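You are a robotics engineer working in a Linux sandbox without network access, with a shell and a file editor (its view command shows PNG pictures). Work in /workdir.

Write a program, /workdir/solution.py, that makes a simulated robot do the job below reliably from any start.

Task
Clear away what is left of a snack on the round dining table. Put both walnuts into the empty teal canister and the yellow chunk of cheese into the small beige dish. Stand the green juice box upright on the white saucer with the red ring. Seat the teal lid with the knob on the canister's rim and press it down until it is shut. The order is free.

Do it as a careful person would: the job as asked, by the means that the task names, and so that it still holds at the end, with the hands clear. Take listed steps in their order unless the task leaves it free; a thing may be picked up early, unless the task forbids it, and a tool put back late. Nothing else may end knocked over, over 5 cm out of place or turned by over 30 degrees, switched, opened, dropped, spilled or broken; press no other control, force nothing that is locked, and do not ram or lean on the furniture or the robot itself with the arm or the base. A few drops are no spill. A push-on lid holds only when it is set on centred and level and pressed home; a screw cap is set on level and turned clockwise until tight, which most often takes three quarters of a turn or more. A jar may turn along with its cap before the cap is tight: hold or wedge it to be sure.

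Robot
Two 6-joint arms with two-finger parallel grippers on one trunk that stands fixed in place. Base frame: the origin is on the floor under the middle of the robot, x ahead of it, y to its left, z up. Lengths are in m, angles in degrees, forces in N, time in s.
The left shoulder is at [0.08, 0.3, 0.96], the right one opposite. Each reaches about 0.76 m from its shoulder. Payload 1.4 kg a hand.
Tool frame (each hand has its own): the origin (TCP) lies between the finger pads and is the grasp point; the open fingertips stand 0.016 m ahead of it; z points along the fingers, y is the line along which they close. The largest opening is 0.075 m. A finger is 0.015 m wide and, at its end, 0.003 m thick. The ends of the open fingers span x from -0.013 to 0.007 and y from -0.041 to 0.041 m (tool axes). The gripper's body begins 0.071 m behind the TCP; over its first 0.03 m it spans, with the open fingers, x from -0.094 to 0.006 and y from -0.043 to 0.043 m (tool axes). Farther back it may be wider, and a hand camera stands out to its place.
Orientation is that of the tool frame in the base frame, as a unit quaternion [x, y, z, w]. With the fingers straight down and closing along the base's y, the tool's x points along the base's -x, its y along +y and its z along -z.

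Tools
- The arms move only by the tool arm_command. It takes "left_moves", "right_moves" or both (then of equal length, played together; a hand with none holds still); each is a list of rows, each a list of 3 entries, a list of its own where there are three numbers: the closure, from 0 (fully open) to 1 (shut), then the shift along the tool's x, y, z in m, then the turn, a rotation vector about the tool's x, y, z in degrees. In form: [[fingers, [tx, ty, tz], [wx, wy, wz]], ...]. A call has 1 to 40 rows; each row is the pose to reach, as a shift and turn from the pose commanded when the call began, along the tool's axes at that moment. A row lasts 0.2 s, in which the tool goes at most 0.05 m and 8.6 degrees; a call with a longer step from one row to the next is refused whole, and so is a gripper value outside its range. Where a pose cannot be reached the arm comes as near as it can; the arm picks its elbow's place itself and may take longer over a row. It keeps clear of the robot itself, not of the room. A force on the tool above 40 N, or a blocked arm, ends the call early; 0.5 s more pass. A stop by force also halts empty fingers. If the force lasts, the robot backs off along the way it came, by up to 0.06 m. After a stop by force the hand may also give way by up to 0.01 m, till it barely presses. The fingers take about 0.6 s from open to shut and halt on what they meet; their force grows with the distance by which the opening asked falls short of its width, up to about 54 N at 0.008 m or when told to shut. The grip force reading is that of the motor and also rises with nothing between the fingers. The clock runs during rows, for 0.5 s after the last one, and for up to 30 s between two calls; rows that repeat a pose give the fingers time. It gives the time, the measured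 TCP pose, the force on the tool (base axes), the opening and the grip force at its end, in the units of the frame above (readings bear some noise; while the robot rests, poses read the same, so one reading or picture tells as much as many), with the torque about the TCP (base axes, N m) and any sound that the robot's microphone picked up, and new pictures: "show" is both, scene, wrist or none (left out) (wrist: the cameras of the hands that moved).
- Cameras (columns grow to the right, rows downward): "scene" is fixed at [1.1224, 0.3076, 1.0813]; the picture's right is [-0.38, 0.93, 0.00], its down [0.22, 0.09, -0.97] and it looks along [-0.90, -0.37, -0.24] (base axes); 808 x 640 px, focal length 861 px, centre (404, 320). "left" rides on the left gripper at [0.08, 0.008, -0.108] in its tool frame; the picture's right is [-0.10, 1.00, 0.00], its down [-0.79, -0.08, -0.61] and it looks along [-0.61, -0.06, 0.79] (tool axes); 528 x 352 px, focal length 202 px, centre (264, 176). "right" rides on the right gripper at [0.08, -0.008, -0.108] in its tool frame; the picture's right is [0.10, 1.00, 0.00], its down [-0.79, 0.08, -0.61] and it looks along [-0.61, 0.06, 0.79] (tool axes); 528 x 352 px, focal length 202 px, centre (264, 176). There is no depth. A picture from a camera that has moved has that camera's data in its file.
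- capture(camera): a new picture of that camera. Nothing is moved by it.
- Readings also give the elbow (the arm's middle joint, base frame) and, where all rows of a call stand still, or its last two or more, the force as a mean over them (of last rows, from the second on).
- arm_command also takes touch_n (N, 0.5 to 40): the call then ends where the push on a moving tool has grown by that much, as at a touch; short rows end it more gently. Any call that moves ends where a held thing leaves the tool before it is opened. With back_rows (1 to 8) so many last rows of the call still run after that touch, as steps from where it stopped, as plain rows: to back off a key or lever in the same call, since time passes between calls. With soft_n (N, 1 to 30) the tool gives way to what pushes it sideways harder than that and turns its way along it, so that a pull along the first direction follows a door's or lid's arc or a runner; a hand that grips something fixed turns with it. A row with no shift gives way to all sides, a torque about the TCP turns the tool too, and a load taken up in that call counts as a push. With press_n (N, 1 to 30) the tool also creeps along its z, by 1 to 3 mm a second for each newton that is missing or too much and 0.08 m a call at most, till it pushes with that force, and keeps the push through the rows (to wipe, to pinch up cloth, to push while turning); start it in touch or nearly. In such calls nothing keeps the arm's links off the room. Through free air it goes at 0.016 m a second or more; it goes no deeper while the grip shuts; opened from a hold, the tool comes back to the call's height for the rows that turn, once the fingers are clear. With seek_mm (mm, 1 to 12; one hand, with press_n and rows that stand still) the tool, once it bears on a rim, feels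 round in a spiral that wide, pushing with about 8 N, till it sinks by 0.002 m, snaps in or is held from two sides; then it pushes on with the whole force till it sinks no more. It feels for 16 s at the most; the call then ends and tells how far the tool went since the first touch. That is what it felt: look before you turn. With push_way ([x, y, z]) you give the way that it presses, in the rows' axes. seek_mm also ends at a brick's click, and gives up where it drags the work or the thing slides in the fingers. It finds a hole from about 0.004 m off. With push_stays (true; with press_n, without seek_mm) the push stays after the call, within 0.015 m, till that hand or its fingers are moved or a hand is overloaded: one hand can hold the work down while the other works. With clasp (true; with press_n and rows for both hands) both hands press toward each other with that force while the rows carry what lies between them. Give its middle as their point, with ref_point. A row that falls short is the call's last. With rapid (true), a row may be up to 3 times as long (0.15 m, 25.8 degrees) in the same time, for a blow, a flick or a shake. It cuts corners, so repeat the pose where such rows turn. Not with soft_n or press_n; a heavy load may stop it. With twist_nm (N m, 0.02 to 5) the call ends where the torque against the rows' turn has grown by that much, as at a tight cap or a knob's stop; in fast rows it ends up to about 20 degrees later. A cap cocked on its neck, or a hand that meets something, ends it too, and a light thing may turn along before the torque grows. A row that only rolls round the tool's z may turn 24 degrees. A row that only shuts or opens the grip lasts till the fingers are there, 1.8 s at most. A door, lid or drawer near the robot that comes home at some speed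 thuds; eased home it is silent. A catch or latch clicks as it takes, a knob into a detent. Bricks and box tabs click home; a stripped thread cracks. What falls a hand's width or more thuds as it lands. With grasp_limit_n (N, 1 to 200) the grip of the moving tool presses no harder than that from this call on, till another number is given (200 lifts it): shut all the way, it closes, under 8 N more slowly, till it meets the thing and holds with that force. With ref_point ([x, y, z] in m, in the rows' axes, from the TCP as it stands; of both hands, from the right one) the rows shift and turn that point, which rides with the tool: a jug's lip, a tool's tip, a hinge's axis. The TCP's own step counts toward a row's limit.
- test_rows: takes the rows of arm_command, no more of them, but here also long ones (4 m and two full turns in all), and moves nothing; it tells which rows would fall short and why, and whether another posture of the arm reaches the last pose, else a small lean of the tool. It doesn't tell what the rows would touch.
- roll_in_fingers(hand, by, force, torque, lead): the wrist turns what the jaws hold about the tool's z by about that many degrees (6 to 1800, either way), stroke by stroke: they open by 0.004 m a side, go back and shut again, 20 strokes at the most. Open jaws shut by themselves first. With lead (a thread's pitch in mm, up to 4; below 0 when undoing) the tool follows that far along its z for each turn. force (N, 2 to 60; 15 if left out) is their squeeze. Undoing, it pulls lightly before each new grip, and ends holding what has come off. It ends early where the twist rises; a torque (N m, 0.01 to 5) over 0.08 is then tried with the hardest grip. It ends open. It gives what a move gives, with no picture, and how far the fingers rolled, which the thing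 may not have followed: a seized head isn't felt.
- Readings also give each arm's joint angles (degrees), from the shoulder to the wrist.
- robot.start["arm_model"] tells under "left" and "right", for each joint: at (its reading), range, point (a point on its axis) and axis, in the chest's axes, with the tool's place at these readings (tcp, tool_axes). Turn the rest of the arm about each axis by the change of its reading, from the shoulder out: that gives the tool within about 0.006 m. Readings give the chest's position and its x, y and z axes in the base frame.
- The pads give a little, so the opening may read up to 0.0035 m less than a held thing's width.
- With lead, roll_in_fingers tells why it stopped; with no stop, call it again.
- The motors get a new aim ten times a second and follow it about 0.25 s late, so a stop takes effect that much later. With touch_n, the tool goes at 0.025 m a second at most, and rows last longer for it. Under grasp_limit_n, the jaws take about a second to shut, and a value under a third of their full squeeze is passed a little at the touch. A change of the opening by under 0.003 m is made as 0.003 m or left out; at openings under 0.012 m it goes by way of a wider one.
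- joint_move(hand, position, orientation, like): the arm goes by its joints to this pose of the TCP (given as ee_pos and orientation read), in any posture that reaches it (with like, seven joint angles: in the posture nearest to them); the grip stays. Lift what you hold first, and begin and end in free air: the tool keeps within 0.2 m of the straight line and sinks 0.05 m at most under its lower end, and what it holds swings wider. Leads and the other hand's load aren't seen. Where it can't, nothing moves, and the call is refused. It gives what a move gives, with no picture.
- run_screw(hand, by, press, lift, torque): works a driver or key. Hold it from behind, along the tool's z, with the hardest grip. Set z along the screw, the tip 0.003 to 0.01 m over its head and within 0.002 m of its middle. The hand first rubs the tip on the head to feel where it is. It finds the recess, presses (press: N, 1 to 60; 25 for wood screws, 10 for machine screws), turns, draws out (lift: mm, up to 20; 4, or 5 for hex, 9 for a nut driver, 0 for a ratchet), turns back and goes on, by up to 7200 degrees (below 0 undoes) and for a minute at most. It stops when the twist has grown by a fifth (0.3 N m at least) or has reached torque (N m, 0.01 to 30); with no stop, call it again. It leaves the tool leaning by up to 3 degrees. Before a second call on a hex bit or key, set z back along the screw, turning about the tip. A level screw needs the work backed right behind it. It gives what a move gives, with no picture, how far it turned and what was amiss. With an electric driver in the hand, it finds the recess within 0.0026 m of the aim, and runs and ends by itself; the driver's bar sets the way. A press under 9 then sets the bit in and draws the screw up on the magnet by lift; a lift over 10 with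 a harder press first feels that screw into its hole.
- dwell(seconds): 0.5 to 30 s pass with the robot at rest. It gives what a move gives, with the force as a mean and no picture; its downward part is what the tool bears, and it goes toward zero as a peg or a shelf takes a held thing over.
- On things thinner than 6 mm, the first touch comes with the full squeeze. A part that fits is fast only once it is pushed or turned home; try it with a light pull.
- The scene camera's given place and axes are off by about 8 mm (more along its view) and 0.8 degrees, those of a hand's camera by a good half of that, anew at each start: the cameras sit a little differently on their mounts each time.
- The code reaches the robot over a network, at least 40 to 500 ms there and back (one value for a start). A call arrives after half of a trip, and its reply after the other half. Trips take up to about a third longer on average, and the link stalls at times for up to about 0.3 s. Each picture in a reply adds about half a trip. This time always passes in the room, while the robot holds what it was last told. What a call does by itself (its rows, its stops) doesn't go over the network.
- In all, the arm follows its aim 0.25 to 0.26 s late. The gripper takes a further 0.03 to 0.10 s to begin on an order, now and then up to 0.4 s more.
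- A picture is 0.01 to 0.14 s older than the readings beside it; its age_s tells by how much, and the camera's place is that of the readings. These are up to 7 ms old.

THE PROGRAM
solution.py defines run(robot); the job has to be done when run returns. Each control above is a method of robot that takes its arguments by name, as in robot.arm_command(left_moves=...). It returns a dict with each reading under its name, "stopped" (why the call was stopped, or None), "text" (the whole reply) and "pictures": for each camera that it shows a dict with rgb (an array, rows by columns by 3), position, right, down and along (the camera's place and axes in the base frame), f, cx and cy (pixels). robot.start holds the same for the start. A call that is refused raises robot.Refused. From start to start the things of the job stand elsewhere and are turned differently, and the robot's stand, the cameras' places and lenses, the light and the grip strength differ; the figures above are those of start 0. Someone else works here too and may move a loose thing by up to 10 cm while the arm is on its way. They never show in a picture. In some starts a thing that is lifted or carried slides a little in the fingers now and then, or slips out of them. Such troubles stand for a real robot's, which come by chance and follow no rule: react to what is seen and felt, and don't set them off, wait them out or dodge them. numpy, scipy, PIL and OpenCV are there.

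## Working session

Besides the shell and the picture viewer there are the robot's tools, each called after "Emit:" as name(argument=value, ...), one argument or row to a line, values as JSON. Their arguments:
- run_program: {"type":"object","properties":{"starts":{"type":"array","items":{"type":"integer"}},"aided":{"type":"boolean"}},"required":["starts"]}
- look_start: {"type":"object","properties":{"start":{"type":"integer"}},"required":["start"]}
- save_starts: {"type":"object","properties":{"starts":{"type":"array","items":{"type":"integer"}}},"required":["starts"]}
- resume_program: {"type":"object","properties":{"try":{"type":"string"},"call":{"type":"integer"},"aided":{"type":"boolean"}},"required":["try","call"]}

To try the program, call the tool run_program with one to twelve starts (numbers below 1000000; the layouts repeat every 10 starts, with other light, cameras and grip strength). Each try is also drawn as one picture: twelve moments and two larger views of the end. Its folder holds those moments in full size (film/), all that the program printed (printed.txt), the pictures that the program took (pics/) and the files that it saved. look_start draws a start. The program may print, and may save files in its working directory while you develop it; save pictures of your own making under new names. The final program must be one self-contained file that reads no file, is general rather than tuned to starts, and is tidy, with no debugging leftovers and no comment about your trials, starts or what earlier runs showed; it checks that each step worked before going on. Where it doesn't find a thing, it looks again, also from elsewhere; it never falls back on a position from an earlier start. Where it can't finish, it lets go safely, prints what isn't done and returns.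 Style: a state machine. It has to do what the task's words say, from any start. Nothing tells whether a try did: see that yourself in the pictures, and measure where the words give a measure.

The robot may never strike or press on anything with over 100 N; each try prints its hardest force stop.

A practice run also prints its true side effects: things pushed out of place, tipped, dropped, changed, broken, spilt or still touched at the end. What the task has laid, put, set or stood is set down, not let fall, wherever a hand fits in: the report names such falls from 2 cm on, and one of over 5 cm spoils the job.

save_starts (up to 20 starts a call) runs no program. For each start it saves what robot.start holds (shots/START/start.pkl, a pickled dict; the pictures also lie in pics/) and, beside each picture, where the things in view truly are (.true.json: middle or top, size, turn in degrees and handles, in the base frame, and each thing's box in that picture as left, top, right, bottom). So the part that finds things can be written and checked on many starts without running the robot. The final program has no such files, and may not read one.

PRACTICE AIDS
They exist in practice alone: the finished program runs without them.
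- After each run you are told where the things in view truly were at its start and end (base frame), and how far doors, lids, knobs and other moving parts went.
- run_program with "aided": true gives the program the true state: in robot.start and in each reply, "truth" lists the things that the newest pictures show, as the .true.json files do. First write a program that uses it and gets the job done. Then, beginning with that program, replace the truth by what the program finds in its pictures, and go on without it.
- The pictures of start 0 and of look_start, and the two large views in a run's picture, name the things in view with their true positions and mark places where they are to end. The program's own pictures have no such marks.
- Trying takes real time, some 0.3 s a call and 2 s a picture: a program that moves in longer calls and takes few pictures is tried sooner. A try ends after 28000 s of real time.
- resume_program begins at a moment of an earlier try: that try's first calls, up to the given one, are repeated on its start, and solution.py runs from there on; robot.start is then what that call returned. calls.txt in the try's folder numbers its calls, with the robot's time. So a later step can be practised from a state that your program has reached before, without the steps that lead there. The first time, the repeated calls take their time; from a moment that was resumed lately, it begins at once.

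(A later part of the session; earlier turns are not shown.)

Emit:
run_program(
  starts=[8,13],
  aided=true,
)

```text
start 8: the program ran to its end; ended at 395 s after 194 calls; force stops 0; side effects: canister tipped; canister was pushed out of place; picture: runs/009_start8/film.png
truly, at the start (base frame, m): walnut middle [0.329, 0.047, 0.755], turned 36.0 degrees; canister middle [0.466, 0.162, 0.807], turned -149.0 degrees; walnut middle [0.598, 0.062, 0.754], turned 138.0 degrees; cheese chunk middle [0.391, -0.333, 0.76], turned 148.0 degrees; nut dish middle [0.327, -0.204, 0.755], turned 158.0 degrees; juice box middle [0.464, -0.221, 0.799], turned -6.0 degrees; saucer middle [0.409, -0.064, 0.749], turned -23.0 degrees; lid middle [0.464, -0.221, 0.856], turned -6.0 degrees; lid middle [0.593, 0.246, 0.762], turned -45.0 degrees; starched lace doily middle [0.688, -0.245, 0.741], turned -53.0 degrees; crystal paperweight middle [0.701, -0.235, 0.782], turned -52.0 degrees
truly, at the end (base frame, m): walnut middle [0.492, 0.139, 0.759], turned 127.0 degrees; canister middle [0.494, 0.149, 0.792], turned -62.0 degrees; walnut middle [0.598, 0.062, 0.754], turned 138.0 degrees; cheese chunk middle [0.327, -0.205, 0.77], turned -165.0 degrees; nut dish middle [0.327, -0.204, 0.755], turned 157.0 degrees; juice box middle [0.405, -0.068, 0.803], turned 30.0 degrees; saucer middle [0.409, -0.064, 0.749], turned -23.0 degrees
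41 left wob [ 0.5 -0.1  0.2] juice box(2.8,-4.8,-1°) saucer(3.3,-3.7) doily@0.684,-0.251
      follow 9 err [ 0.1  1.3 -0.5] 0.3° F [ 3.6 -1.4  0.5]
   held same d [0. 0. 0.] [0. 0. 0.] lean 0.4 z 153.7 gap 20.4 lid(7.7,-2.5) [([0.893, 0.938], 1)]
   o042 left wob [-0.8 -0.6  0.1] juice box(2.8,-4.9,-1°) saucer(3.3,-3.6) doily@0.684,-0.251
      follow 14 err [-0.1  0.6  1.1] 0.1° F [-2.9  2.7 -1.3]
   held same d [0. 0. 0.] [0. 0. 0.] lean 0.3 z 135.5 gap 20.4 lid(6.6,-2.3) [([0.875, 0.919], 0)]
   o043 left wob [-0.1  0.5 -0.5] juice box(2.9,-5.1,-1°) doily@0.684,-0.251
      follow 23 err [-0.1 -0.9 -0.1] 0.1° F [-5.6 -0.6 -0.8]
   held same d [0. 0. 0.] [0. 0. 0.] lean 0.2 z 135.0 gap 20.4 lid(6.5,-3.3) [([0.875, 0.919], 0)]
   o044 left wob [ 0.4 -0.8 -0. ] juice box(2.9,-5.2,-0°) cheese(2.0,-2.4,-2°) cheese(3.8,-34.3,16°) doily@0.684,-0.251
      follow 14 err [ 0.3 -0.2 -1. ] 0.1° F [3.5 0.1 0.8]
   held same d [0. 0. 0.] [0. 0. 0.] lean 0.0 z 153.5 gap 20.2 lid(8.2,-2.8) [([0.893, 0.937], 0)]
   o045 left wob [-0.2  0.2  0.1] juice box(2.8,-5.3,-0°) saucer(3.2,-3.8) cheese(1.6,-2.4,-1°) cheese(6.1,-28.3,19°) doily@0.684,-0.251
CARRY: the canister is not where it was
== recover (call 171)
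== carry (call 172)
CARRY: no way to the destination
== recover (call 172)
== carry (call 173)
   stopped 175 stopped in row 23 (left hand): the held thing left the tool; the commanded pose is now the measured one
   text 175 ['stopped in row 23 (left hand): the held thing left the tool; the commanded pose is now the measured one']
CARRY: stopped in row 23 (left hand): the held thing left the tool; the commanded pose is now the measured one
== recover (call 175)
   o046 left wob [-0.   0.2  0.1] doily@0.684,-0.251
      follow 10 err [-0.   1.9  0.2] 0.2° F [ 2.7  0.4 -0.1]
   o047 left wob [-0.1  0.3  0.1] walnut(4.0,-4.9,-11°) doily@0.684,-0.251
      follow 14 err [-1.6  1.6 -2.5] 0.5° F [-3.6  1.6 -0.1]
   o048 left wob [-0.3  0.8  0.5] walnut(4.1,-5.1,-12°)
      follow 23 err [ 0.5 -0.2  1.6] 0.1° F [-5.9 -0.1 -1.8]
   o049 left wob [-0.   0.1  0.5] juice box(2.8,-5.2,-0°) cheese(1.7,-2.6,-1°)
      follow 15 err [-0.7 -0.3 -2.6] 0.2° F [ 5.5 -0.5  0.9]
   o050 left wob [0.5 0.4 0.9] juice box(2.7,-5.2,-0°) saucer(3.2,-3.8) doily@0.684,-0.251
== choose (call 192)
   lid [60.  24.1] left yaw -15 tilt 25 cost 1.81 0.0s
== finish (call 192)
      follow 12 err [ 1.2  0.8 -2.4] 0.4° F [ 2.3 -0.3  0.6]
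Not done: the walnut
Not done: the lid

start 13: the program ran to its end; ended at 579 s after 469 calls; force stops 0; side effects: juice box tipped; walnut on the floor; canister was pushed out of place; picture: runs/009_start13/film.png
truly, at the start (base frame, m): walnut middle [0.353, 0.151, 0.755], turned -111.0 degrees; canister middle [0.459, 0.216, 0.807], turned -136.0 degrees; walnut middle [0.642, 0.027, 0.754], turned 70.0 degrees; cheese chunk middle [0.415, -0.351, 0.76], turned 77.0 degrees; nut dish middle [0.333, -0.146, 0.755], turned -136.0 degrees; juice box middle [0.426, -0.206, 0.799], turned -119.0 degrees; saucer middle [0.396, 0.042, 0.749], turned -45.0 degrees; lid middle [0.426, -0.206, 0.856], turned -119.0 degrees; lid middle [0.593, 0.317, 0.762], turned -45.0 degrees; starched lace doily middle [0.688, -0.175, 0.741], turned -53.0 degrees; crystal paperweight middle [0.701, -0.165, 0.782], turned -52.0 degrees
truly, at the end (base frame, m): canister middle [0.645, 0.156, 0.807], turned -143.0 degrees; cheese chunk middle [0.333, -0.146, 0.77], turned 29.0 degrees; nut dish middle [0.333, -0.146, 0.755], turned -136.0 degrees; juice box middle [0.464, -0.012, 0.771], turned -121.0 degrees; saucer middle [0.397, 0.043, 0.749], turned -47.0 degrees
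. 0. 0.] [0. 0. 0.] lean 0.8 z 152.6 gap 20.5 lid(-6.3,4.5) [([0.891, 0.938], 1)]
   o127 left wob [ 0.7 -0.4  0.6] saucer(-5.8,3.6) doily@0.679,-0.169
      follow 14 err [1.3 0.6 1.2] 0.6° F [-1.6  1.7  0.9]
   held same d [0. 0. 0.] [0. 0. 0.] lean 0.2 z 135.1 gap 20.5 lid(-6.3,3.3) [([0.875, 0.919], 0)]
   o128 left wob [1.1 0.5 1.5] saucer(-5.8,3.6) doily@0.679,-0.169 doily@0.911,0.009
      follow 23 err [ 2.9 -1.6  1.7] 0.7° F [-3.4 -1.1 -0.9]
   held same d [0. 0. 0.] [0. 0. 0.] lean 0.5 z 134.7 gap 20.5 lid(-7.2,5.4) [([0.874, 0.919], 1)]
   o129 left wob [ 0.6 -1.2  0.7] cheese(-4.0,2.2,1°) doily@0.911,0.009
      follow 14 err [-1.4 -0.2  1.3] 0.3° F [2.  0.  0.1]
   held same d [0. 0. 0.] [0. 0. 0.] lean 0.4 z 155.1 gap 20.5 lid(-6.4,3.3) [([0.894, 0.939], 0)]
   o130 left wob [ 0.1 -0.2 -0. ] saucer(-5.8,3.7) cheese(-4.0,2.2,1°) doily@0.679,-0.169
CARRY: the canister is not where it was
== recover (call 444)
== carry (call 445)
CARRY: no way to the destination
== recover (call 445)
== carry (call 446)
      follow 23 err [-4.4  2.1  8.2] 1.0° F [-7.2  1.7  1.9]
   held same d [0. 0. 0.] [0. 0. 0.] lean 1.0 z 30.2 gap 20.5 lid(-5.9,5.1) [([0.77, 0.816], 1)]
   o131 left wob [ 0.1 -0.   0.3] doily(-9.5,6.1)
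== set_down (call 450)
      follow 3 err [-0.2 -0.5 12.6] 0.4° F [-1.6 -0.3  6.6]
   held same d [0. 0. 0.] [0. 0. 0.] lean 0.4 z 26.3 gap 20.5 lid(-6.3,4.1) [([0.768, 0.812], 0)]
   o132 left wob [ 0.2 -0.2  0.5] doily(-9.5,6.1)
      follow 3 err [-0.1 -0.5 12.4] 0.5° F [0.  1.  9.8]
   held same d [0. 0. 0.] [0. 0. 0.] lean 0.4 z 26.0 gap 20.5 lid(-6.1,4.3) [([0.767, 0.812], 0)]
   o133 left wob [ 0.3 -0.   0.6] doily(-9.5,6.0)
      follow 1 err [-0.1 -0.8 12.4] 0.4° F [-0.7  1.8  9.6]
      follow 1 err [-0.1 -0.4 11.8] 0.6° F [-0.2  0.1  9.5]
      follow 1 err [ 1.3 -0.6 11.8] 0.6° F [-10.1   2.1   8. ]
      follow 1 err [ 1.4 -0.6 11.7] 0.7° F [-4.   0.9  8.9]
      follow 1 err [ 1.4 -0.9 11.8] 0.7° F [-2.1  1.5  8.6]
      follow 1 err [ 1.4 -0.4 11.7] 0.6° F [-3.7  0.9  9.5]
      follow 6 err [ 1.8 -0.1 24. ] 0.9° F [-1.6  0.5 13.4]
      follow 5 err [-0.7  1.1 -3.6] 0.4° F [ 3.8 -0.1 -2.1]
== check (call 465)
   o134 left wob [ 0.2  0.3 -0. ] lid(-5.1,4.3) doily(-9.4,6.1)
== choose (call 467)
   lid [58.7 32.2] left yaw -15 tilt 18 cost 1.75 0.0s
== finish (call 467)
      follow 18 err [-0.6  0.7 -0.1] 0.4° F [ 2.7 -0.3  0.9]
Not done: the walnut
Not done: the cheese
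Not done: the juice box
Not done: the lid
```

```bash
cd /workdir; ls; ls dev dev/src runs | head -100; wc -l dev/src/*; cat dev/build.sh
```

```text
dev
pics
runs
shots
solution.py
start0
dev:
an1.py
an2.py
an3.py
an4.py
build.sh
colstat.py
debug.py
explore1.py
explore2.py
explore3.py
fing.py
fitlib.py
ident.py
kin.py
layouts.py
lib.py
m1.png
m2.png
montage.py
src
t_col.py
t_fp.py
t_plan.py
t_shape.py
t_tp.py
t_world.py

dev/src:
00_head.py
10_shapes.py
20_vision.py
30_arm.py
35_motion.py
40_world.py
50_plan.py
60_task.py

runs:
002_start0
006_start1
007_start17
007_start26
007_start3
008_start8
009_start13
009_start8
  135 dev/src/00_head.py
  110 dev/src/10_shapes.py
  367 dev/src/20_vision.py
   89 dev/src/30_arm.py
  124 dev/src/35_motion.py
  232 dev/src/40_world.py
  275 dev/src/50_plan.py
  359 dev/src/60_task.py
 1691 total
#!/bin/sh
# build.sh [dbg]: concatenate the source into solution.py
cd /workdir
cat dev/src/*.py > solution.py
[ "$1" = dbg ] && cat dev/debug.py >> solution.py
python -c "compile(open('solution.py').read(),'solution.py','exec')"
```

```bash
cd /workdir; cat dev/src/00_head.py dev/src/10_shapes.py
```

```text
"""Clear a snack from the round dining table with two arms.

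The walnuts go into the canister, the cheese into the dish, the juice box onto
the saucer, and the lid is pressed onto the canister.

The hand cameras find the things by fitting their outlines. The same outlines,
with the table's edge and the fingers, calibrate each arm and camera while the
robot works. A state machine picks one job at a time, looks before it grips and
before it lets go, and checks each result.
"""

from dataclasses import dataclass, field, replace
from enum import Enum, auto
from functools import cache
from itertools import pairwise, product

import cv2
import numpy as np
from scipy.spatial.transform import Rotation

TABLE_Z = 0.74
TABLE_RADIUS = 0.49
FULL_GAP = 0.075
UP = np.array([0.0, 0.0, 1.0])
EYE = np.eye(3)


# ---------------------------------------------------------------- geometry

def cross(a, b):
    """Cross product along the last axis; quicker than numpy's on small arrays."""
    return a[..., [1, 2, 0]] * b[..., [2, 0, 1]] - a[..., [2, 0, 1]] * b[..., [1, 2, 0]]


def turn(vector):
    """Rotation matrix of a rotation vector."""
    return cv2.Rodrigues(np.asarray(vector, float))[0]


def turn_vector(matrix):
    return Rotation.from_matrix(matrix).as_rotvec()


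def make_pose(position, rotation=EYE):
    pose = np.eye(4)
    pose[:3, :3], pose[:3, 3] = rotation, position
    return pose


def inverse(pose):
    return make_pose(-pose[:3, :3].T @ pose[:3, 3], pose[:3, :3].T)


def transform(pose, points):
    return points @ pose[:3, :3].T + pose[:3, 3]


def shifted(pose, shift):
    return make_pose(pose[:3, 3] + shift, pose[:3, :3])


def nudged(pose, step):
    """The pose after a shift and a turn about its own origin, both in base axes."""
    return make_pose(pose[:3, 3] + step[:3], turn(step[3:]) @ pose[:3, :3])


def step_between(start, end):
    return np.r_[end[:3, 3] - start[:3, 3], turn_vector(end[:3, :3] @ start[:3, :3].T)]


def on_table(x, y, yaw=0.0):
    return make_pose([x, y, TABLE_Z], turn(UP * yaw))


def tool_pose(position, yaw, tilt):
    """Fingers down, leaning forward by tilt and facing along yaw."""
    fingers_down = np.diag([-1.0, 1.0, -1.0])
    return make_pose(position, turn(UP * yaw) @ turn([0, -tilt, 0]) @ fingers_down)


def yaw_of(pose):
    """Heading of a tool or thing, taken from its level y axis."""
    return np.arctan2(-pose[0, 1], pose[1, 1])


def heading(yaw):
    return np.array([np.cos(yaw), np.sin(yaw), 0.0])


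def lean_of(pose):
    """Angle between a thing's own z axis and the vertical."""
    return np.arccos(np.clip(pose[2, 2], -1, 1))


def wrapped(angle, period=2 * np.pi):
    return (angle + period / 2) % period - period / 2


def flat_distance(a, b):
    return np.linalg.norm(a[:2, 3] - b[:2, 3])


def line(start, end, pace):
    """Poses from one to another, easing in and out, at most a pace or 6 degrees apart."""
    step = step_between(start, end)
    count = 1 + int(1.6 * max(np.linalg.norm(step[:3]) / pace, np.linalg.norm(step[3:]) / np.radians(6), 1))
    return [nudged(start, step * (1 - np.cos(np.pi * k / count)) / 2) for k in range(1, count + 1)]


def lathe(profile, count=48):
    """Points of a body of revolution, from (radius, height) pairs."""
    angle = np.linspace(0, 2 * np.pi, count, endpoint=False)
    return np.vstack([np.c_[r * np.cos(angle), r * np.sin(angle), np.full(count, z)]
                      for r, z in profile])


def ball(count=240):
    index = np.arange(count) + 0.5
    z = 1 - 2 * index / count
    angle = index * np.pi * (3 - np.sqrt(5))
    return np.c_[np.sqrt(1 - z * z) * np.cos(angle), np.sqrt(1 - z * z) * np.sin(angle), z]


def rounded_box(size, radius):
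    """A box with rounded edges that stands on z = 0."""
    unit = ball()
    return unit * radius + np.sign(unit) * (np.array(size) / 2 - radius) + UP * size[2] / 2


def lattice(low, high, spacing):
    """Points that fill a box."""
    axes = [np.linspace(a, b, int(np.ceil((b - a) / spacing)) + 1) for a, b in zip(low, high)]
    return np.array(list(product(*axes)))


# ------------------------------------------------------------------ shapes

@dataclass(eq=False)
class Part:
    """A convex piece of a thing whose outline shows against its surroundings."""
    points: np.ndarray
    colour: str
    roughness: float = 0.0004   # how far the real outline may stray from this one
    halo: float = 0.0           # pixels by which its edge seems to lie farther out
    facing: np.ndarray = None   # outward normal, where it is a flat patch


@dataclass(eq=False)
class Kind:
    """A sort of thing. Its frame has its origin under its middle, where it stands."""
    name: str
    parts: list
    fill: str               # colour of the pixels inside the first part's outline
    solids: list            # upright prisms round it: half length, half width, rounding, height
    clarity: float          # share of its outline that has to show as an edge for it to be found
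    period: float = 0.0     # turn after which it looks the same; 0 where it is round
    floor: float = None     # height at which it bears what is put in or on it
    grip: tuple = None      # where the fingers take it, and its widths along x and y there
    squeeze: float = 0.0
    mass: float = 0.0

    @property
    def radius(self):
        return max(np.hypot(a, b) + rounding for a, b, rounding, _ in self.solids)

    @property
    def height(self):
        return max(solid[3] for solid in self.solids)

    def points(self):
        return np.vstack([part.points for part in self.parts])


def carton_parts():
    """The juice box: its bulging body, its cap and the white labels on its narrow sides."""
    corners = np.array(list(product((-1, 1), repeat=2)))
    body = np.vstack([np.c_[corners * half, np.full(4, z)] for half, z in
                      (((0.0226, 0.0172), 0.0), ((0.0236, 0.0182), 0.05), ((0.0238, 0.0180), 0.104))])
    labels = [Part(np.array([(0.0232 * side, y, z) for y in (-0.0158, 0.0158) for z in (0.003, 0.087)]),
                   "label", 0.001, facing=side * EYE[0]) for side in (1, -1)]
    return [Part(body, "green", 0.0008), Part(lathe([(0.0135, 0.111), (0.0135, 0.121)], 24), "green"), *labels]


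TABLE = Kind("table", [Part(lathe([(TABLE_RADIUS - 0.002, 0), (TABLE_RADIUS + 0.002, -0.007)], 180),
                            "wood", 0.003)], "wood", [(0, 0, TABLE_RADIUS, 0)], 0.0)
CANISTER = Kind("canister", [Part(lathe([(0.051, 0), (0.053, 0.002), (0.053, 0.1345)], 64), "teal"),
                             Part(lathe([(0.0514, 0.1345)], 64), "steel", 0.0006)],
                "tin", [(0, 0, 0.053, 0.135)], 0.45)
SAUCER = Kind("saucer", [Part(lathe([(0.068, 0.0162)], 64), "pale", halo=0.5)],
              "pale", [(0, 0, 0.068, 0.018)], 0.55, floor=0.004)
DISH = Kind("dish", [Part(lathe([(0.036, 0.0308)]), "pale", halo=0.3)],
            "pale", [(0, 0, 0.036, 0.031)], 0.65, floor=0.0105)
# The glass ornaments hardly show, so each doily stands for what is on it.
DOILY = Kind("doily", [Part(lathe([(0.058, 0.002)]), "pale", 0.004)], "pale", [(0, 0, 0.055, 0.09)], 0.45)
JUICE = Kind("juice box", carton_parts(), "carton", [(0.024, 0.019, 0, 0.11), (0, 0, 0.014, 0.121)], 0.42, np.pi,
             grip=((0, 0, 0.086), 0.048, 0.037), squeeze=12, mass=0.2)
LID = Kind("lid", [Part(lathe([(0.0558, 0), (0.0558, 0.015), (0.050, 0.020), (0.03, 0.024)], 64), "teal"),
                   Part(ball() * [0.011, 0.011, 0.006] + UP * 0.038, "nut")],
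           "teal", [(0, 0, 0.056, 0.025), (0, 0, 0.011, 0.044)], 0.5,
           grip=((0, 0, 0.045), 0.022, 0.022), squeeze=40, mass=0.05)
CHEESE = Kind("cheese", [Part(rounded_box([0.034, 0.0305, 0.0408], 0.005), "yellow")],
              "yellow", [(0.013, 0.011, 0.004, 0.041)], 0.6, np.pi,
              grip=((0, 0, 0.031), 0.034, 0.030), squeeze=4, mass=0.04)
WALNUT = Kind("walnut", [Part(ball() * [0.0193, 0.0155, 0.0148] + UP * 0.0148, "nut", 0.0008)],
              "nut", [(0.004, 0, 0.016, 0.029)], 0.62, np.pi,
              grip=((0, 0, 0.0205), 0.039, 0.031), squeeze=20, mass=0.01)
SPOT = Kind("free place", [], "wood", [(0, 0, 0, 0)], 0.0, floor=0.0005)
KINDS = (CANISTER, JUICE, LID, SAUCER, CHEESE, WALNUT, DISH, DOILY)
DESTINATIONS = {WALNUT: CANISTER, CHEESE: DISH, JUICE: SAUCER, LID: CANISTER}
LID_SEAT = 0.123                    # height of the shut lid's lower edge
SAUCER_RING = (0.0595, 0.0135)      # radius and height of the red ring

PAD_MIDDLE = np.array([-0.003, 0.0, 0.0])      # in the tool frame
# A finger's outline as its hand's camera sees it: x, y beyond the inner face, z.
FINGER_OUTLINE = np.array([
    (0.0079, 0.0216, -0.050), (0.0077, 0.0135, -0.030), (0.0071, 0.0067, -0.012),
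    (0.0067, 0.0023, 0.014), (0.0032, 0.0, 0.016), (-0.005, 0.0, 0.016),
    (-0.0188, 0.0, 0.0), (-0.0333, 0.0, -0.020)])
# A finger's sections: z, least x, greatest x, thickness.
FINGER_SECTIONS = np.array([
    (-0.070, -0.094, 0.010, 0.027), (-0.052, -0.094, 0.010, 0.025), (-0.041, -0.092, 0.009, 0.019),
    (-0.031, -0.052, 0.008, 0.014), (-0.020, -0.035, 0.008, 0.010), (0.0, -0.019, 0.007, 0.005),
    (0.016, -0.005, 0.006, 0.002)])


@cache
def finger_points(gap, sign):
    """Points on the edges of one finger, in the tool frame."""
    points = []
    for z in np.linspace(-0.070, 0.016, 16):
        low, high, thick = (np.interp(z, FINGER_SECTIONS[:, 0], FINGER_SECTIONS[:, k]) for k in (1, 2, 3))
        for x in np.linspace(low, high, 2 + int((high - low) / 0.018)):
            points += [(x, gap / 2, z), (x, gap / 2 + thick, z)]
    return np.array(points) * [1, sign, 1]


def balls(points, radius):
    return np.c_[points, np.full(len(points), radius)]


# The rest of the hand as balls (x, y, z, radius): body, wrist, the camera's stalk and the camera.
HAND_BALLS = np.vstack([balls(lattice((-0.084, -0.034, -0.095), (-0.002, 0.034, -0.081), 0.018), 0.012),
                        balls(lattice((-0.044, 0, -0.17), (-0.044, 0, -0.12), 0.02), 0.035),
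                        balls(lattice((0.0, 0, -0.113), (0.07, 0, -0.113), 0.015), 0.013),
                        balls([(0.086, 0, -0.114)], 0.026)])
```

```bash
cd /workdir; cat dev/src/20_vision.py
```

```text
# ------------------------------------------------------------------ vision

FARTHEST = 0.86     # things beyond this x are out of the arms' way


def colour_masks(rgb):
    """Masks of the colours of the things, white-balanced on the gripper's grey body."""
    smooth = cv2.GaussianBlur(rgb, (0, 0), 0.8)
    rows, columns = smooth.shape[:2]
    body = smooth[int(0.84 * rows):int(0.94 * rows), int(0.38 * columns):int(0.62 * columns)]
    level = np.log((smooth + 3) / (np.median(body.reshape(-1, 3), axis=0) + 3))
    light = level[..., 1]
    red, blue = level[..., 0] - light, level[..., 2] - light
    glaring = smooth[..., :2].min(axis=2) > 228
    masks = {
        "teal": (red < -0.22) & (blue > 0.4 * red) & (light > -0.25),
        "steel": (red < 0.12) & (blue > -0.15) & (light < 0.15) & ((light < -0.25) | (red > -0.22)),
        "green": (red < -0.15) & (blue <= 0.4 * red) & (blue < -0.15) & ~glaring,
        "yellow": (blue < np.where(glaring, -0.16, -0.3)) & (red > -0.2) & (red < -0.36 * blue) & (light > 0.3),
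        "nut": (red > 0.1) & (red >= -0.36 * blue) & np.where(light > 0.35, (blue < -0.16) & (red < -1.3 * blue),
                                                              (blue < -0.26) & (red < -blue)),
        "pale": (light > 0.5) & (np.abs(red) < 0.16) & (blue > -0.3),
        "wood": (red > 0.17) & (red >= -1.3 * blue) & (light < 0.6),
        "grey": (np.abs(red) < 0.14) & (np.abs(blue) < 0.16) & (light < 0.5),
    }
    masks["yellow"] &= ~masks["green"]
    masks["tin"] = masks["teal"] | masks["steel"]
    masks["label"] = masks["pale"] | masks["grey"]
    masks["carton"] = filled_hulls(masks["green"])
    return {name: mask.astype(np.float32) for name, mask in masks.items()}, red


def filled_hulls(mask):
    """The mask with each of its patches grown to its convex hull, print and labels included."""
    joined = cv2.morphologyEx(mask.astype(np.uint8), cv2.MORPH_CLOSE, np.ones((7, 7), np.uint8))
    filled = np.zeros_like(joined)
    for contour in cv2.findContours(joined, cv2.RETR_EXTERNAL, cv2.CHAIN_APPROX_SIMPLE)[0]:
        cv2.fillConvexPoly(filled, cv2.convexHull(contour), 1)
    return filled > 0


class Camera:
    def __init__(self, pose, focal, centre):
        self.pose, self.focal, self.centre = pose, focal, centre

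    def project(self, points):
        """Pixels and depths of points."""
        local = (points - self.pose[:3, 3]) @ self.pose[:3, :3]
        return self.focal * local[:, :2] / np.maximum(local[:, 2:], 1e-3) + self.centre, local[:, 2]

    def on_plane(self, pixels, height):
        """Where the pixels' rays meet a level plane; far away where they miss it."""
        rays = np.c_[(pixels - self.centre) / self.focal, np.ones(len(pixels))] @ self.pose[:3, :3].T
        return self.pose[:3, 3] + rays * ((height - self.pose[2, 3]) / np.minimum(rays[:, 2], -1e-3))[:, None]

    def outline(self, points, most=60):
        """Points on the outline of a convex shape, with their pixels and outward normals."""
        pixels, depth = self.project(points)
        ahead = np.flatnonzero(depth > 0.02)
        if len(ahead) < 3:
            return np.zeros((0, 3)), np.zeros((0, 2)), np.zeros((0, 2))
        first = ahead[cv2.convexHull(pixels[ahead].astype(np.float32), returnPoints=False).ravel()]
        second = np.roll(first, -1)
        sides = pixels[second] - pixels[first]
        lengths = np.linalg.norm(sides, axis=1) + 1e-9
        near = np.abs(pixels[first] + sides / 2 - self.centre).max(axis=1) < 2 * self.centre[0]
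        ends = np.r_[0, np.cumsum(lengths * near)]
        marks = np.arange(0, ends[-1] - 0.01, max(2.5, ends[-1] / most))
        side = np.searchsorted(ends, marks, "right") - 1
        a, b = first[side], second[side]
        share = (marks - ends[side]) / lengths[side]
        share = (share * depth[a] / (share * depth[a] + (1 - share) * depth[b]))[:, None]
        spots = points[a] * (1 - share) + points[b] * share
        return spots, self.project(spots)[0], np.c_[sides[side, 1], -sides[side, 0]] / lengths[side, None]


@dataclass
class Edges:
    """Edge pixels matched to points of a body's outline, which are given in its own frame."""
    points: np.ndarray
    pixels: np.ndarray
    normals: np.ndarray
    roughness: np.ndarray

    @staticmethod
    def joined(pieces):
        return Edges(*(np.concatenate(columns) for columns in zip(*pieces)))

    def errors(self, camera, pose, slack=0.0):
        """Errors in pixels, their robust weights, and their slopes for steps of camera and body."""
        points = transform(pose, self.points)
        pixels, depth = camera.project(points)
        error = ((pixels - self.pixels) * self.normals).sum(axis=1)
        outward = ((pixels - camera.centre) * self.normals).sum(axis=1)
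        slope = np.c_[camera.focal * self.normals, -outward] / depth[:, None] @ camera.pose[:3, :3].T
        spread = 0.5 ** 2 + (camera.focal * self.roughness / depth) ** 2 + slack ** 2
        weight = 1 / spread / (1 + error ** 2 / (2 * spread)) ** 2
        return (error, weight, -np.c_[slope, cross(points - camera.pose[:3, 3], slope)],
                np.c_[slope, cross(points - pose[:3, 3], slope)])


@dataclass(eq=False)
class Body:
    """A thing at one place: its best pose, and what is known of that without pictures."""
    kind: Kind
    pose: np.ndarray
    spread: np.ndarray      # standard deviations of a step from the anchor
    axes: np.ndarray = field(default_factory=EYE.copy)
    anchor: np.ndarray = None
    support: int = 1        # pictures that showed it, less those that should have and did not

    def __post_init__(self):
        self.anchor = self.pose.copy()

    def information(self):
        axes = np.kron(np.eye(2), self.axes)
        return axes @ np.diag(self.spread ** -2.0) @ axes.T


def standing(kind, pose, spread=0.05):
    """A body that stands level at a known height."""
    return Body(kind, pose, np.array([spread, spread, 1e-5, 1e-5, 1e-5, 1.0 if kind.period else 1e-5]))


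class View(Camera):
    """A picture from a hand's camera."""

    def __init__(self, picture, pose):
        super().__init__(pose, picture["f"], np.array([picture["cx"], picture["cy"]]) - 0.5)
        self.rgb = picture["rgb"].astype(np.float32)
        self.masks, self.redness = colour_masks(self.rgb)
        self.open = np.ones(self.redness.shape, np.float32)

    @staticmethod
    def sample(image, pixels):
        """Values of an image at pixels in an array of rows; zero outside the picture."""
        pixels = pixels.astype(np.float32)
        return cv2.remap(image, pixels[..., 0], pixels[..., 1], cv2.INTER_LINEAR)

    def area(self, points, margin=0):
        """Mask of the pixels that a convex shape covers."""
        mask = np.zeros(self.open.shape, np.uint8)
        pixels, depth = self.project(points)
        if (depth > 0.01).sum() > 2:
            hull = cv2.convexHull(np.round(pixels[depth > 0.01]).astype(np.int32))
            cv2.fillConvexPoly(mask, hull, 1)
            if margin:
                cv2.polylines(mask, [hull], True, 1, 2 * margin)
        return mask > 0

    def hide_hand(self, tool, gap):
        for sign in (1, -1):
            finger = finger_points(gap, sign)
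            finger = finger[finger[:, 0] > np.interp(finger[:, 2], [-0.07, -0.02, 0.016], [-0.03, -0.04, -0.01])]
            for piece in (finger[finger[:, 2] > -0.02], finger[finger[:, 2] < -0.01]):
                self.open[self.area(transform(tool, piece), 2)] = 0
        rail = lattice((-0.094, -0.05, -0.12), (0.01, 0.05, -0.053), 0.2)
        self.open[self.area(transform(tool, rail), 2)] = 0

    def hide(self, body, margin=3):
        for part in body.kind.parts:
            self.open[self.area(transform(body.pose, part.points), margin)] = 0

    def find_edges(self, pixels, normals, colour, reach):
        """Where the colour ends along each normal, and whether it clearly does."""
        steps = np.arange(-reach - 3, reach + 3.1, 0.5)
        lines = pixels[:, None] + steps[None, :, None] * normals[:, None]
        inside = self.sample(self.masks[colour], lines)
        middles = np.arange(6, len(steps) - 6)
        kernel = np.r_[[0.2] * 4, 0.3, 0.1, 0, -0.1, -0.3, [-0.2] * 4]
        drop = np.lib.stride_tricks.sliding_window_view(inside, 13, axis=1) @ kernel
        best = np.argmax(drop - 0.15 * np.abs(steps[middles]) / reach, axis=1)
        rows = np.arange(len(pixels))
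        window = lines[rows[:, None], middles[best, None] + np.arange(-6, 7)]
        rgb = self.sample(self.rgb, window)
        profile = np.einsum("nkc,nc->nk", rgb, rgb[:, 1:4].mean(axis=1) - rgb[:, -4:-1].mean(axis=1))
        fall = -np.diff(profile, axis=1)
        fall = np.maximum(fall - 0.4 * fall.max(axis=1, keepdims=True), 0)
        offset = fall @ (np.arange(12) - 5.5) / 2 / (fall.sum(axis=1) + 1e-9)
        clear = (drop[rows, best] > 0.75) & (self.sample(self.open, window).min(axis=1) > 0.9)
        return pixels + (steps[middles[best]] + offset)[:, None] * normals, clear

    def outlines(self, body):
        """Each part that faces the camera, with its outline."""
        for part in body.kind.parts:
            points = transform(body.pose, part.points)
            sight = self.pose[:3, 3] - points.mean(axis=0)
            if part.facing is None or sight @ body.pose[:3, :3] @ part.facing > 0.15 * np.linalg.norm(sight):
                spots, pixels, normals = self.outline(points, 150 if body.kind is TABLE else 60)
                if len(spots):
                    yield part, spots, pixels, normals

    def match(self, body, reach):
        pieces = [(np.zeros((0, 3)), np.zeros((0, 2)), np.zeros((0, 2)), np.zeros(0))]
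        for part, spots, pixels, normals in self.outlines(body):
            found, clear = self.find_edges(pixels, normals, part.colour, reach)
            pieces.append((transform(inverse(body.pose), spots[clear]), (found - part.halo * normals)[clear],
                           normals[clear], np.full(clear.sum(), part.roughness)))
        return Edges.joined(pieces)

    def align(self, bodies, reach, camera_covariance=None, match=None):
        """Move the bodies, and the camera if it is uncertain, until the outlines lie on edges."""
        match = match or self.match
        expected = self.pose.copy()
        camera_information = np.eye(6) * 1e12 if camera_covariance is None else np.linalg.inv(camera_covariance)
        reaches = [r for r in (24, 16, 11, 7, 4) if r <= reach] + [3, 2]
        for width in reaches:
            edges = [match(body, width) for body in bodies]
            for _ in range(3):
                size = 6 + 6 * len(bodies)
                normal, gradient = np.zeros((size, size)), np.zeros(size)
                normal[:6, :6] = camera_information
                gradient[:6] = camera_information @ step_between(expected, self.pose)
                for index, (body, edge) in enumerate(zip(bodies, edges)):
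                    own = np.arange(6) + 6 + 6 * index
                    error, weight, by_camera, by_body = edge.errors(self, body.pose, (width - 2) / 3)
                    accumulate(normal, gradient, np.r_[:6, own], np.c_[by_camera, by_body], error, weight)
                    normal[np.ix_(own, own)] += body.information()
                    gradient[own] += body.information() @ step_between(body.anchor, body.pose)
                step = -np.linalg.solve(normal, gradient).reshape(-1, 6)
                self.pose = nudged(self.pose, step[0])
                for body, own_step in zip(bodies, step[1:]):
                    body.pose = nudged(body.pose, own_step)
        return normal

    def coverage(self, kind, pose):
        """Share of a thing's outline in view, and of its colour inside and just outside it."""
        _, pixels, normals = self.outline(transform(pose, kind.parts[0].points), 32)
        if len(pixels) < 6:
            return 0.0, 0.0, 0.0
        middle = pixels.mean(axis=0)
        size = np.linalg.norm(pixels - middle, axis=1).mean()
        rings = np.array([middle + share * (pixels - middle) for share in (0.3, 0.6, 0.85)]
                         + [pixels + max(2.5, share * size) * normals for share in (0.12, 0.3)])
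        seen = self.sample(self.open, rings)
        hits = self.sample(self.masks[kind.fill], rings) * seen
        return (seen[2:4].min(axis=0).mean(), hits[:3].sum() / (seen[:3].sum() + 2),
                hits[3:].sum() / (seen[3:].sum() + 2))

    def likeness(self, kind, pose):
        in_view, inside, outside = self.coverage(kind, pose)
        return (inside - outside) * min(1.0, 0.5 + in_view)

    def confirms(self, body, strict=False):
        """Whether the picture shows this body: its colour inside, and edges along its outline."""
        in_view, inside, outside = self.coverage(body.kind, body.pose)
        if in_view < (0.5 if strict else 0.3) or inside < 0.7 or inside - outside < 0.35:
            return False
        matched, expected = self.edge_counts(body)
        if matched < (1.0 if strict else 0.6) * body.kind.clarity * expected:
            return False
        if body.kind in (SAUCER, DOILY):
            return self.shows_red_ring(body.pose) == (body.kind is SAUCER)
        return True

    def shows_bare_table(self, body):
        shape = body.kind.parts[0].points
        inner = shape.mean(axis=0) + 0.6 * (shape - shape.mean(axis=0))
        pixels = self.project(transform(body.pose, inner))[0][None]
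        return (self.sample(self.masks["wood"], pixels) * self.sample(self.open, pixels)).mean() > 0.6

    def shows_red_ring(self, pose):
        radius, height = SAUCER_RING
        rings = np.array([self.project(transform(pose, lathe([(radius + extra, height)])))[0]
                          for extra in (-0.015, -0.002, 0, 0.002)])
        seen = self.sample(self.open, rings).min(axis=0) > 0.9
        red = self.sample(self.redness, rings)
        pale = self.sample(self.masks["pale"], rings)[0] > 0.5
        line = (red[1:].max(axis=0) - red[0] > 0.08) & pale
        return (line & seen).sum() > 0.6 * max(seen.sum(), 10)

    def candidates(self, kind, table):
        """Likely poses on the table for a kind of thing, best first."""
        colour = "teal" if kind is CANISTER else kind.fill
        mask = cv2.erode((self.masks[colour] * self.open).astype(np.uint8), np.ones((3, 3), np.uint8))
        count, labels = cv2.connectedComponents(mask)
        shape = kind.parts[0].points
        found = []
        for label in range(1, count):
            pixels = np.argwhere(labels == label)[:, ::-1]
            if len(pixels) < 12:
                continue
            pixels = np.vstack([pixels.mean(axis=0), pixels[np.linspace(0, len(pixels) - 1, 60).astype(int)]])
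            spots = self.on_plane(pixels, TABLE_Z + (shape[:, 2].min() + shape[:, 2].max()) / 2)[:, :2]
            spots = spots[(np.linalg.norm(spots - table.pose[:2, 3], axis=1) < TABLE_RADIUS) & (spots[:, 0] < FARTHEST)]
            spots = spots[np.sort(np.unique(np.round(spots / (0.5 * kind.radius)), axis=0, return_index=True)[1])]
            scores = [self.likeness(kind, on_table(*spot)) for spot in spots]
            if scores and max(scores) > 0.15:
                found.append(self.climb(kind, spots[np.argmax(scores)]))
        return [pose for score, pose in sorted(found, key=lambda entry: -entry[0]) if score > 0.35]

    def climb(self, kind, spot):
        """Pattern search for the place and yaw at which a thing is most like the picture."""
        place = np.r_[spot, 0.0]
        score = self.likeness(kind, on_table(*place))
        for size in (0.4, 0.4, 0.2, 0.2, 0.1, 0.1):
            moves = [kind.radius * size * np.array([x, y, 0]) for x, y in product((-1, 0, 1), repeat=2) if x or y]
            moves += [UP * kind.period * k / 6 for k in range(1, 6) if kind.period]
            scores = [self.likeness(kind, on_table(*place + move)) for move in moves]
            if max(scores) > score:
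                place, score = place + moves[np.argmax(scores)], max(scores)
        return score, on_table(*place)

    def edge_counts(self, body):
        """How many points of a body's outline lie on an edge, and how many are in view."""
        expected = sum(self.sample(self.open, pixels[None]).sum() for _, _, pixels, _ in self.outlines(body))
        edges = self.match(body, 3)
        error = edges.errors(self, body.pose)[0]
        tolerance = 0.9 + self.focal * edges.roughness / self.project(transform(body.pose, edges.points))[1]
        return (1 / (1 + (error / tolerance) ** 4)).sum(), expected

    def agreement(self, body):
        matched, expected = self.edge_counts(body)
        return matched - 0.3 * (expected - matched)

    def fit_standing(self, kind, pose):
        """The best fit of a standing thing near a pose, trying several yaws."""
        bodies = [standing(kind, pose @ make_pose(np.zeros(3), turn(UP * kind.period * k / 6)))
                  for k in range(6 if kind.period else 1)]
        for body in bodies:
            self.align([body], 7)
        return max(bodies, key=self.agreement)


def accumulate(normal, gradient, columns, slopes, errors, weights):
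    """Add weighted errors to the normal equations of a least-squares problem."""
    weighted = slopes * weights[:, None]
    normal[np.ix_(columns, columns)] += weighted.T @ slopes
    gradient[columns] += weighted.T @ errors


def locate_camera(pictures, mount):
    """A camera's pose in the tool frame, with its information, from how it sees the open fingers."""
    view = View(dict(pictures[0], rgb=np.mean([picture["rgb"] for picture in pictures], axis=0)), mount)
    fingers = [(FINGER_OUTLINE + [0, FULL_GAP / 2, 0]) * [1, sign, 1] for sign in (1, -1)]
    spots, ahead, signs = [], [], []
    for sign, finger in zip((1, -1), fingers):
        for a, b in zip(finger, finger[1:]):
            for share in np.linspace(0, 1, 2 + int(np.linalg.norm(b - a) / 0.003))[1:-1]:
                spots.append(a + share * (b - a))
                ahead.append(b)
                signs.append(sign)
    spots, ahead, signs = np.array(spots), np.array(ahead), np.array(signs)

    def outline():
        pixels = view.project(spots)[0]
        along = view.project(ahead)[0] - pixels
        along *= (signs / np.linalg.norm(along, axis=1))[:, None]
        return pixels, np.c_[-along[:, 1], along[:, 0]]

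    def contrast(shift):
        view.pose = shifted(mount, shift)
        pixels, normals = outline()
        grey = view.sample(view.masks["grey"], np.array([pixels + k * normals for k in (-6, -3, 3, 6)]))
        return grey[:2].sum() - grey[2:].sum()

    def match(_, reach):
        pixels, normals = outline()
        found, clear = view.find_edges(pixels, normals, "grey", reach)
        return Edges(spots[clear], found[clear], normals[clear], np.zeros(clear.sum()))

    view.pose = shifted(mount, max(lattice((-0.016,) * 3, (0.016,) * 3, 0.002), key=contrast))
    hand = Body(None, np.eye(4), np.full(6, 1e-6))
    normal = view.align([hand], 7, np.diag([0.006] * 3 + [0.007] * 3) ** 2, match)
    return view.pose, normal[:6, :6]
```

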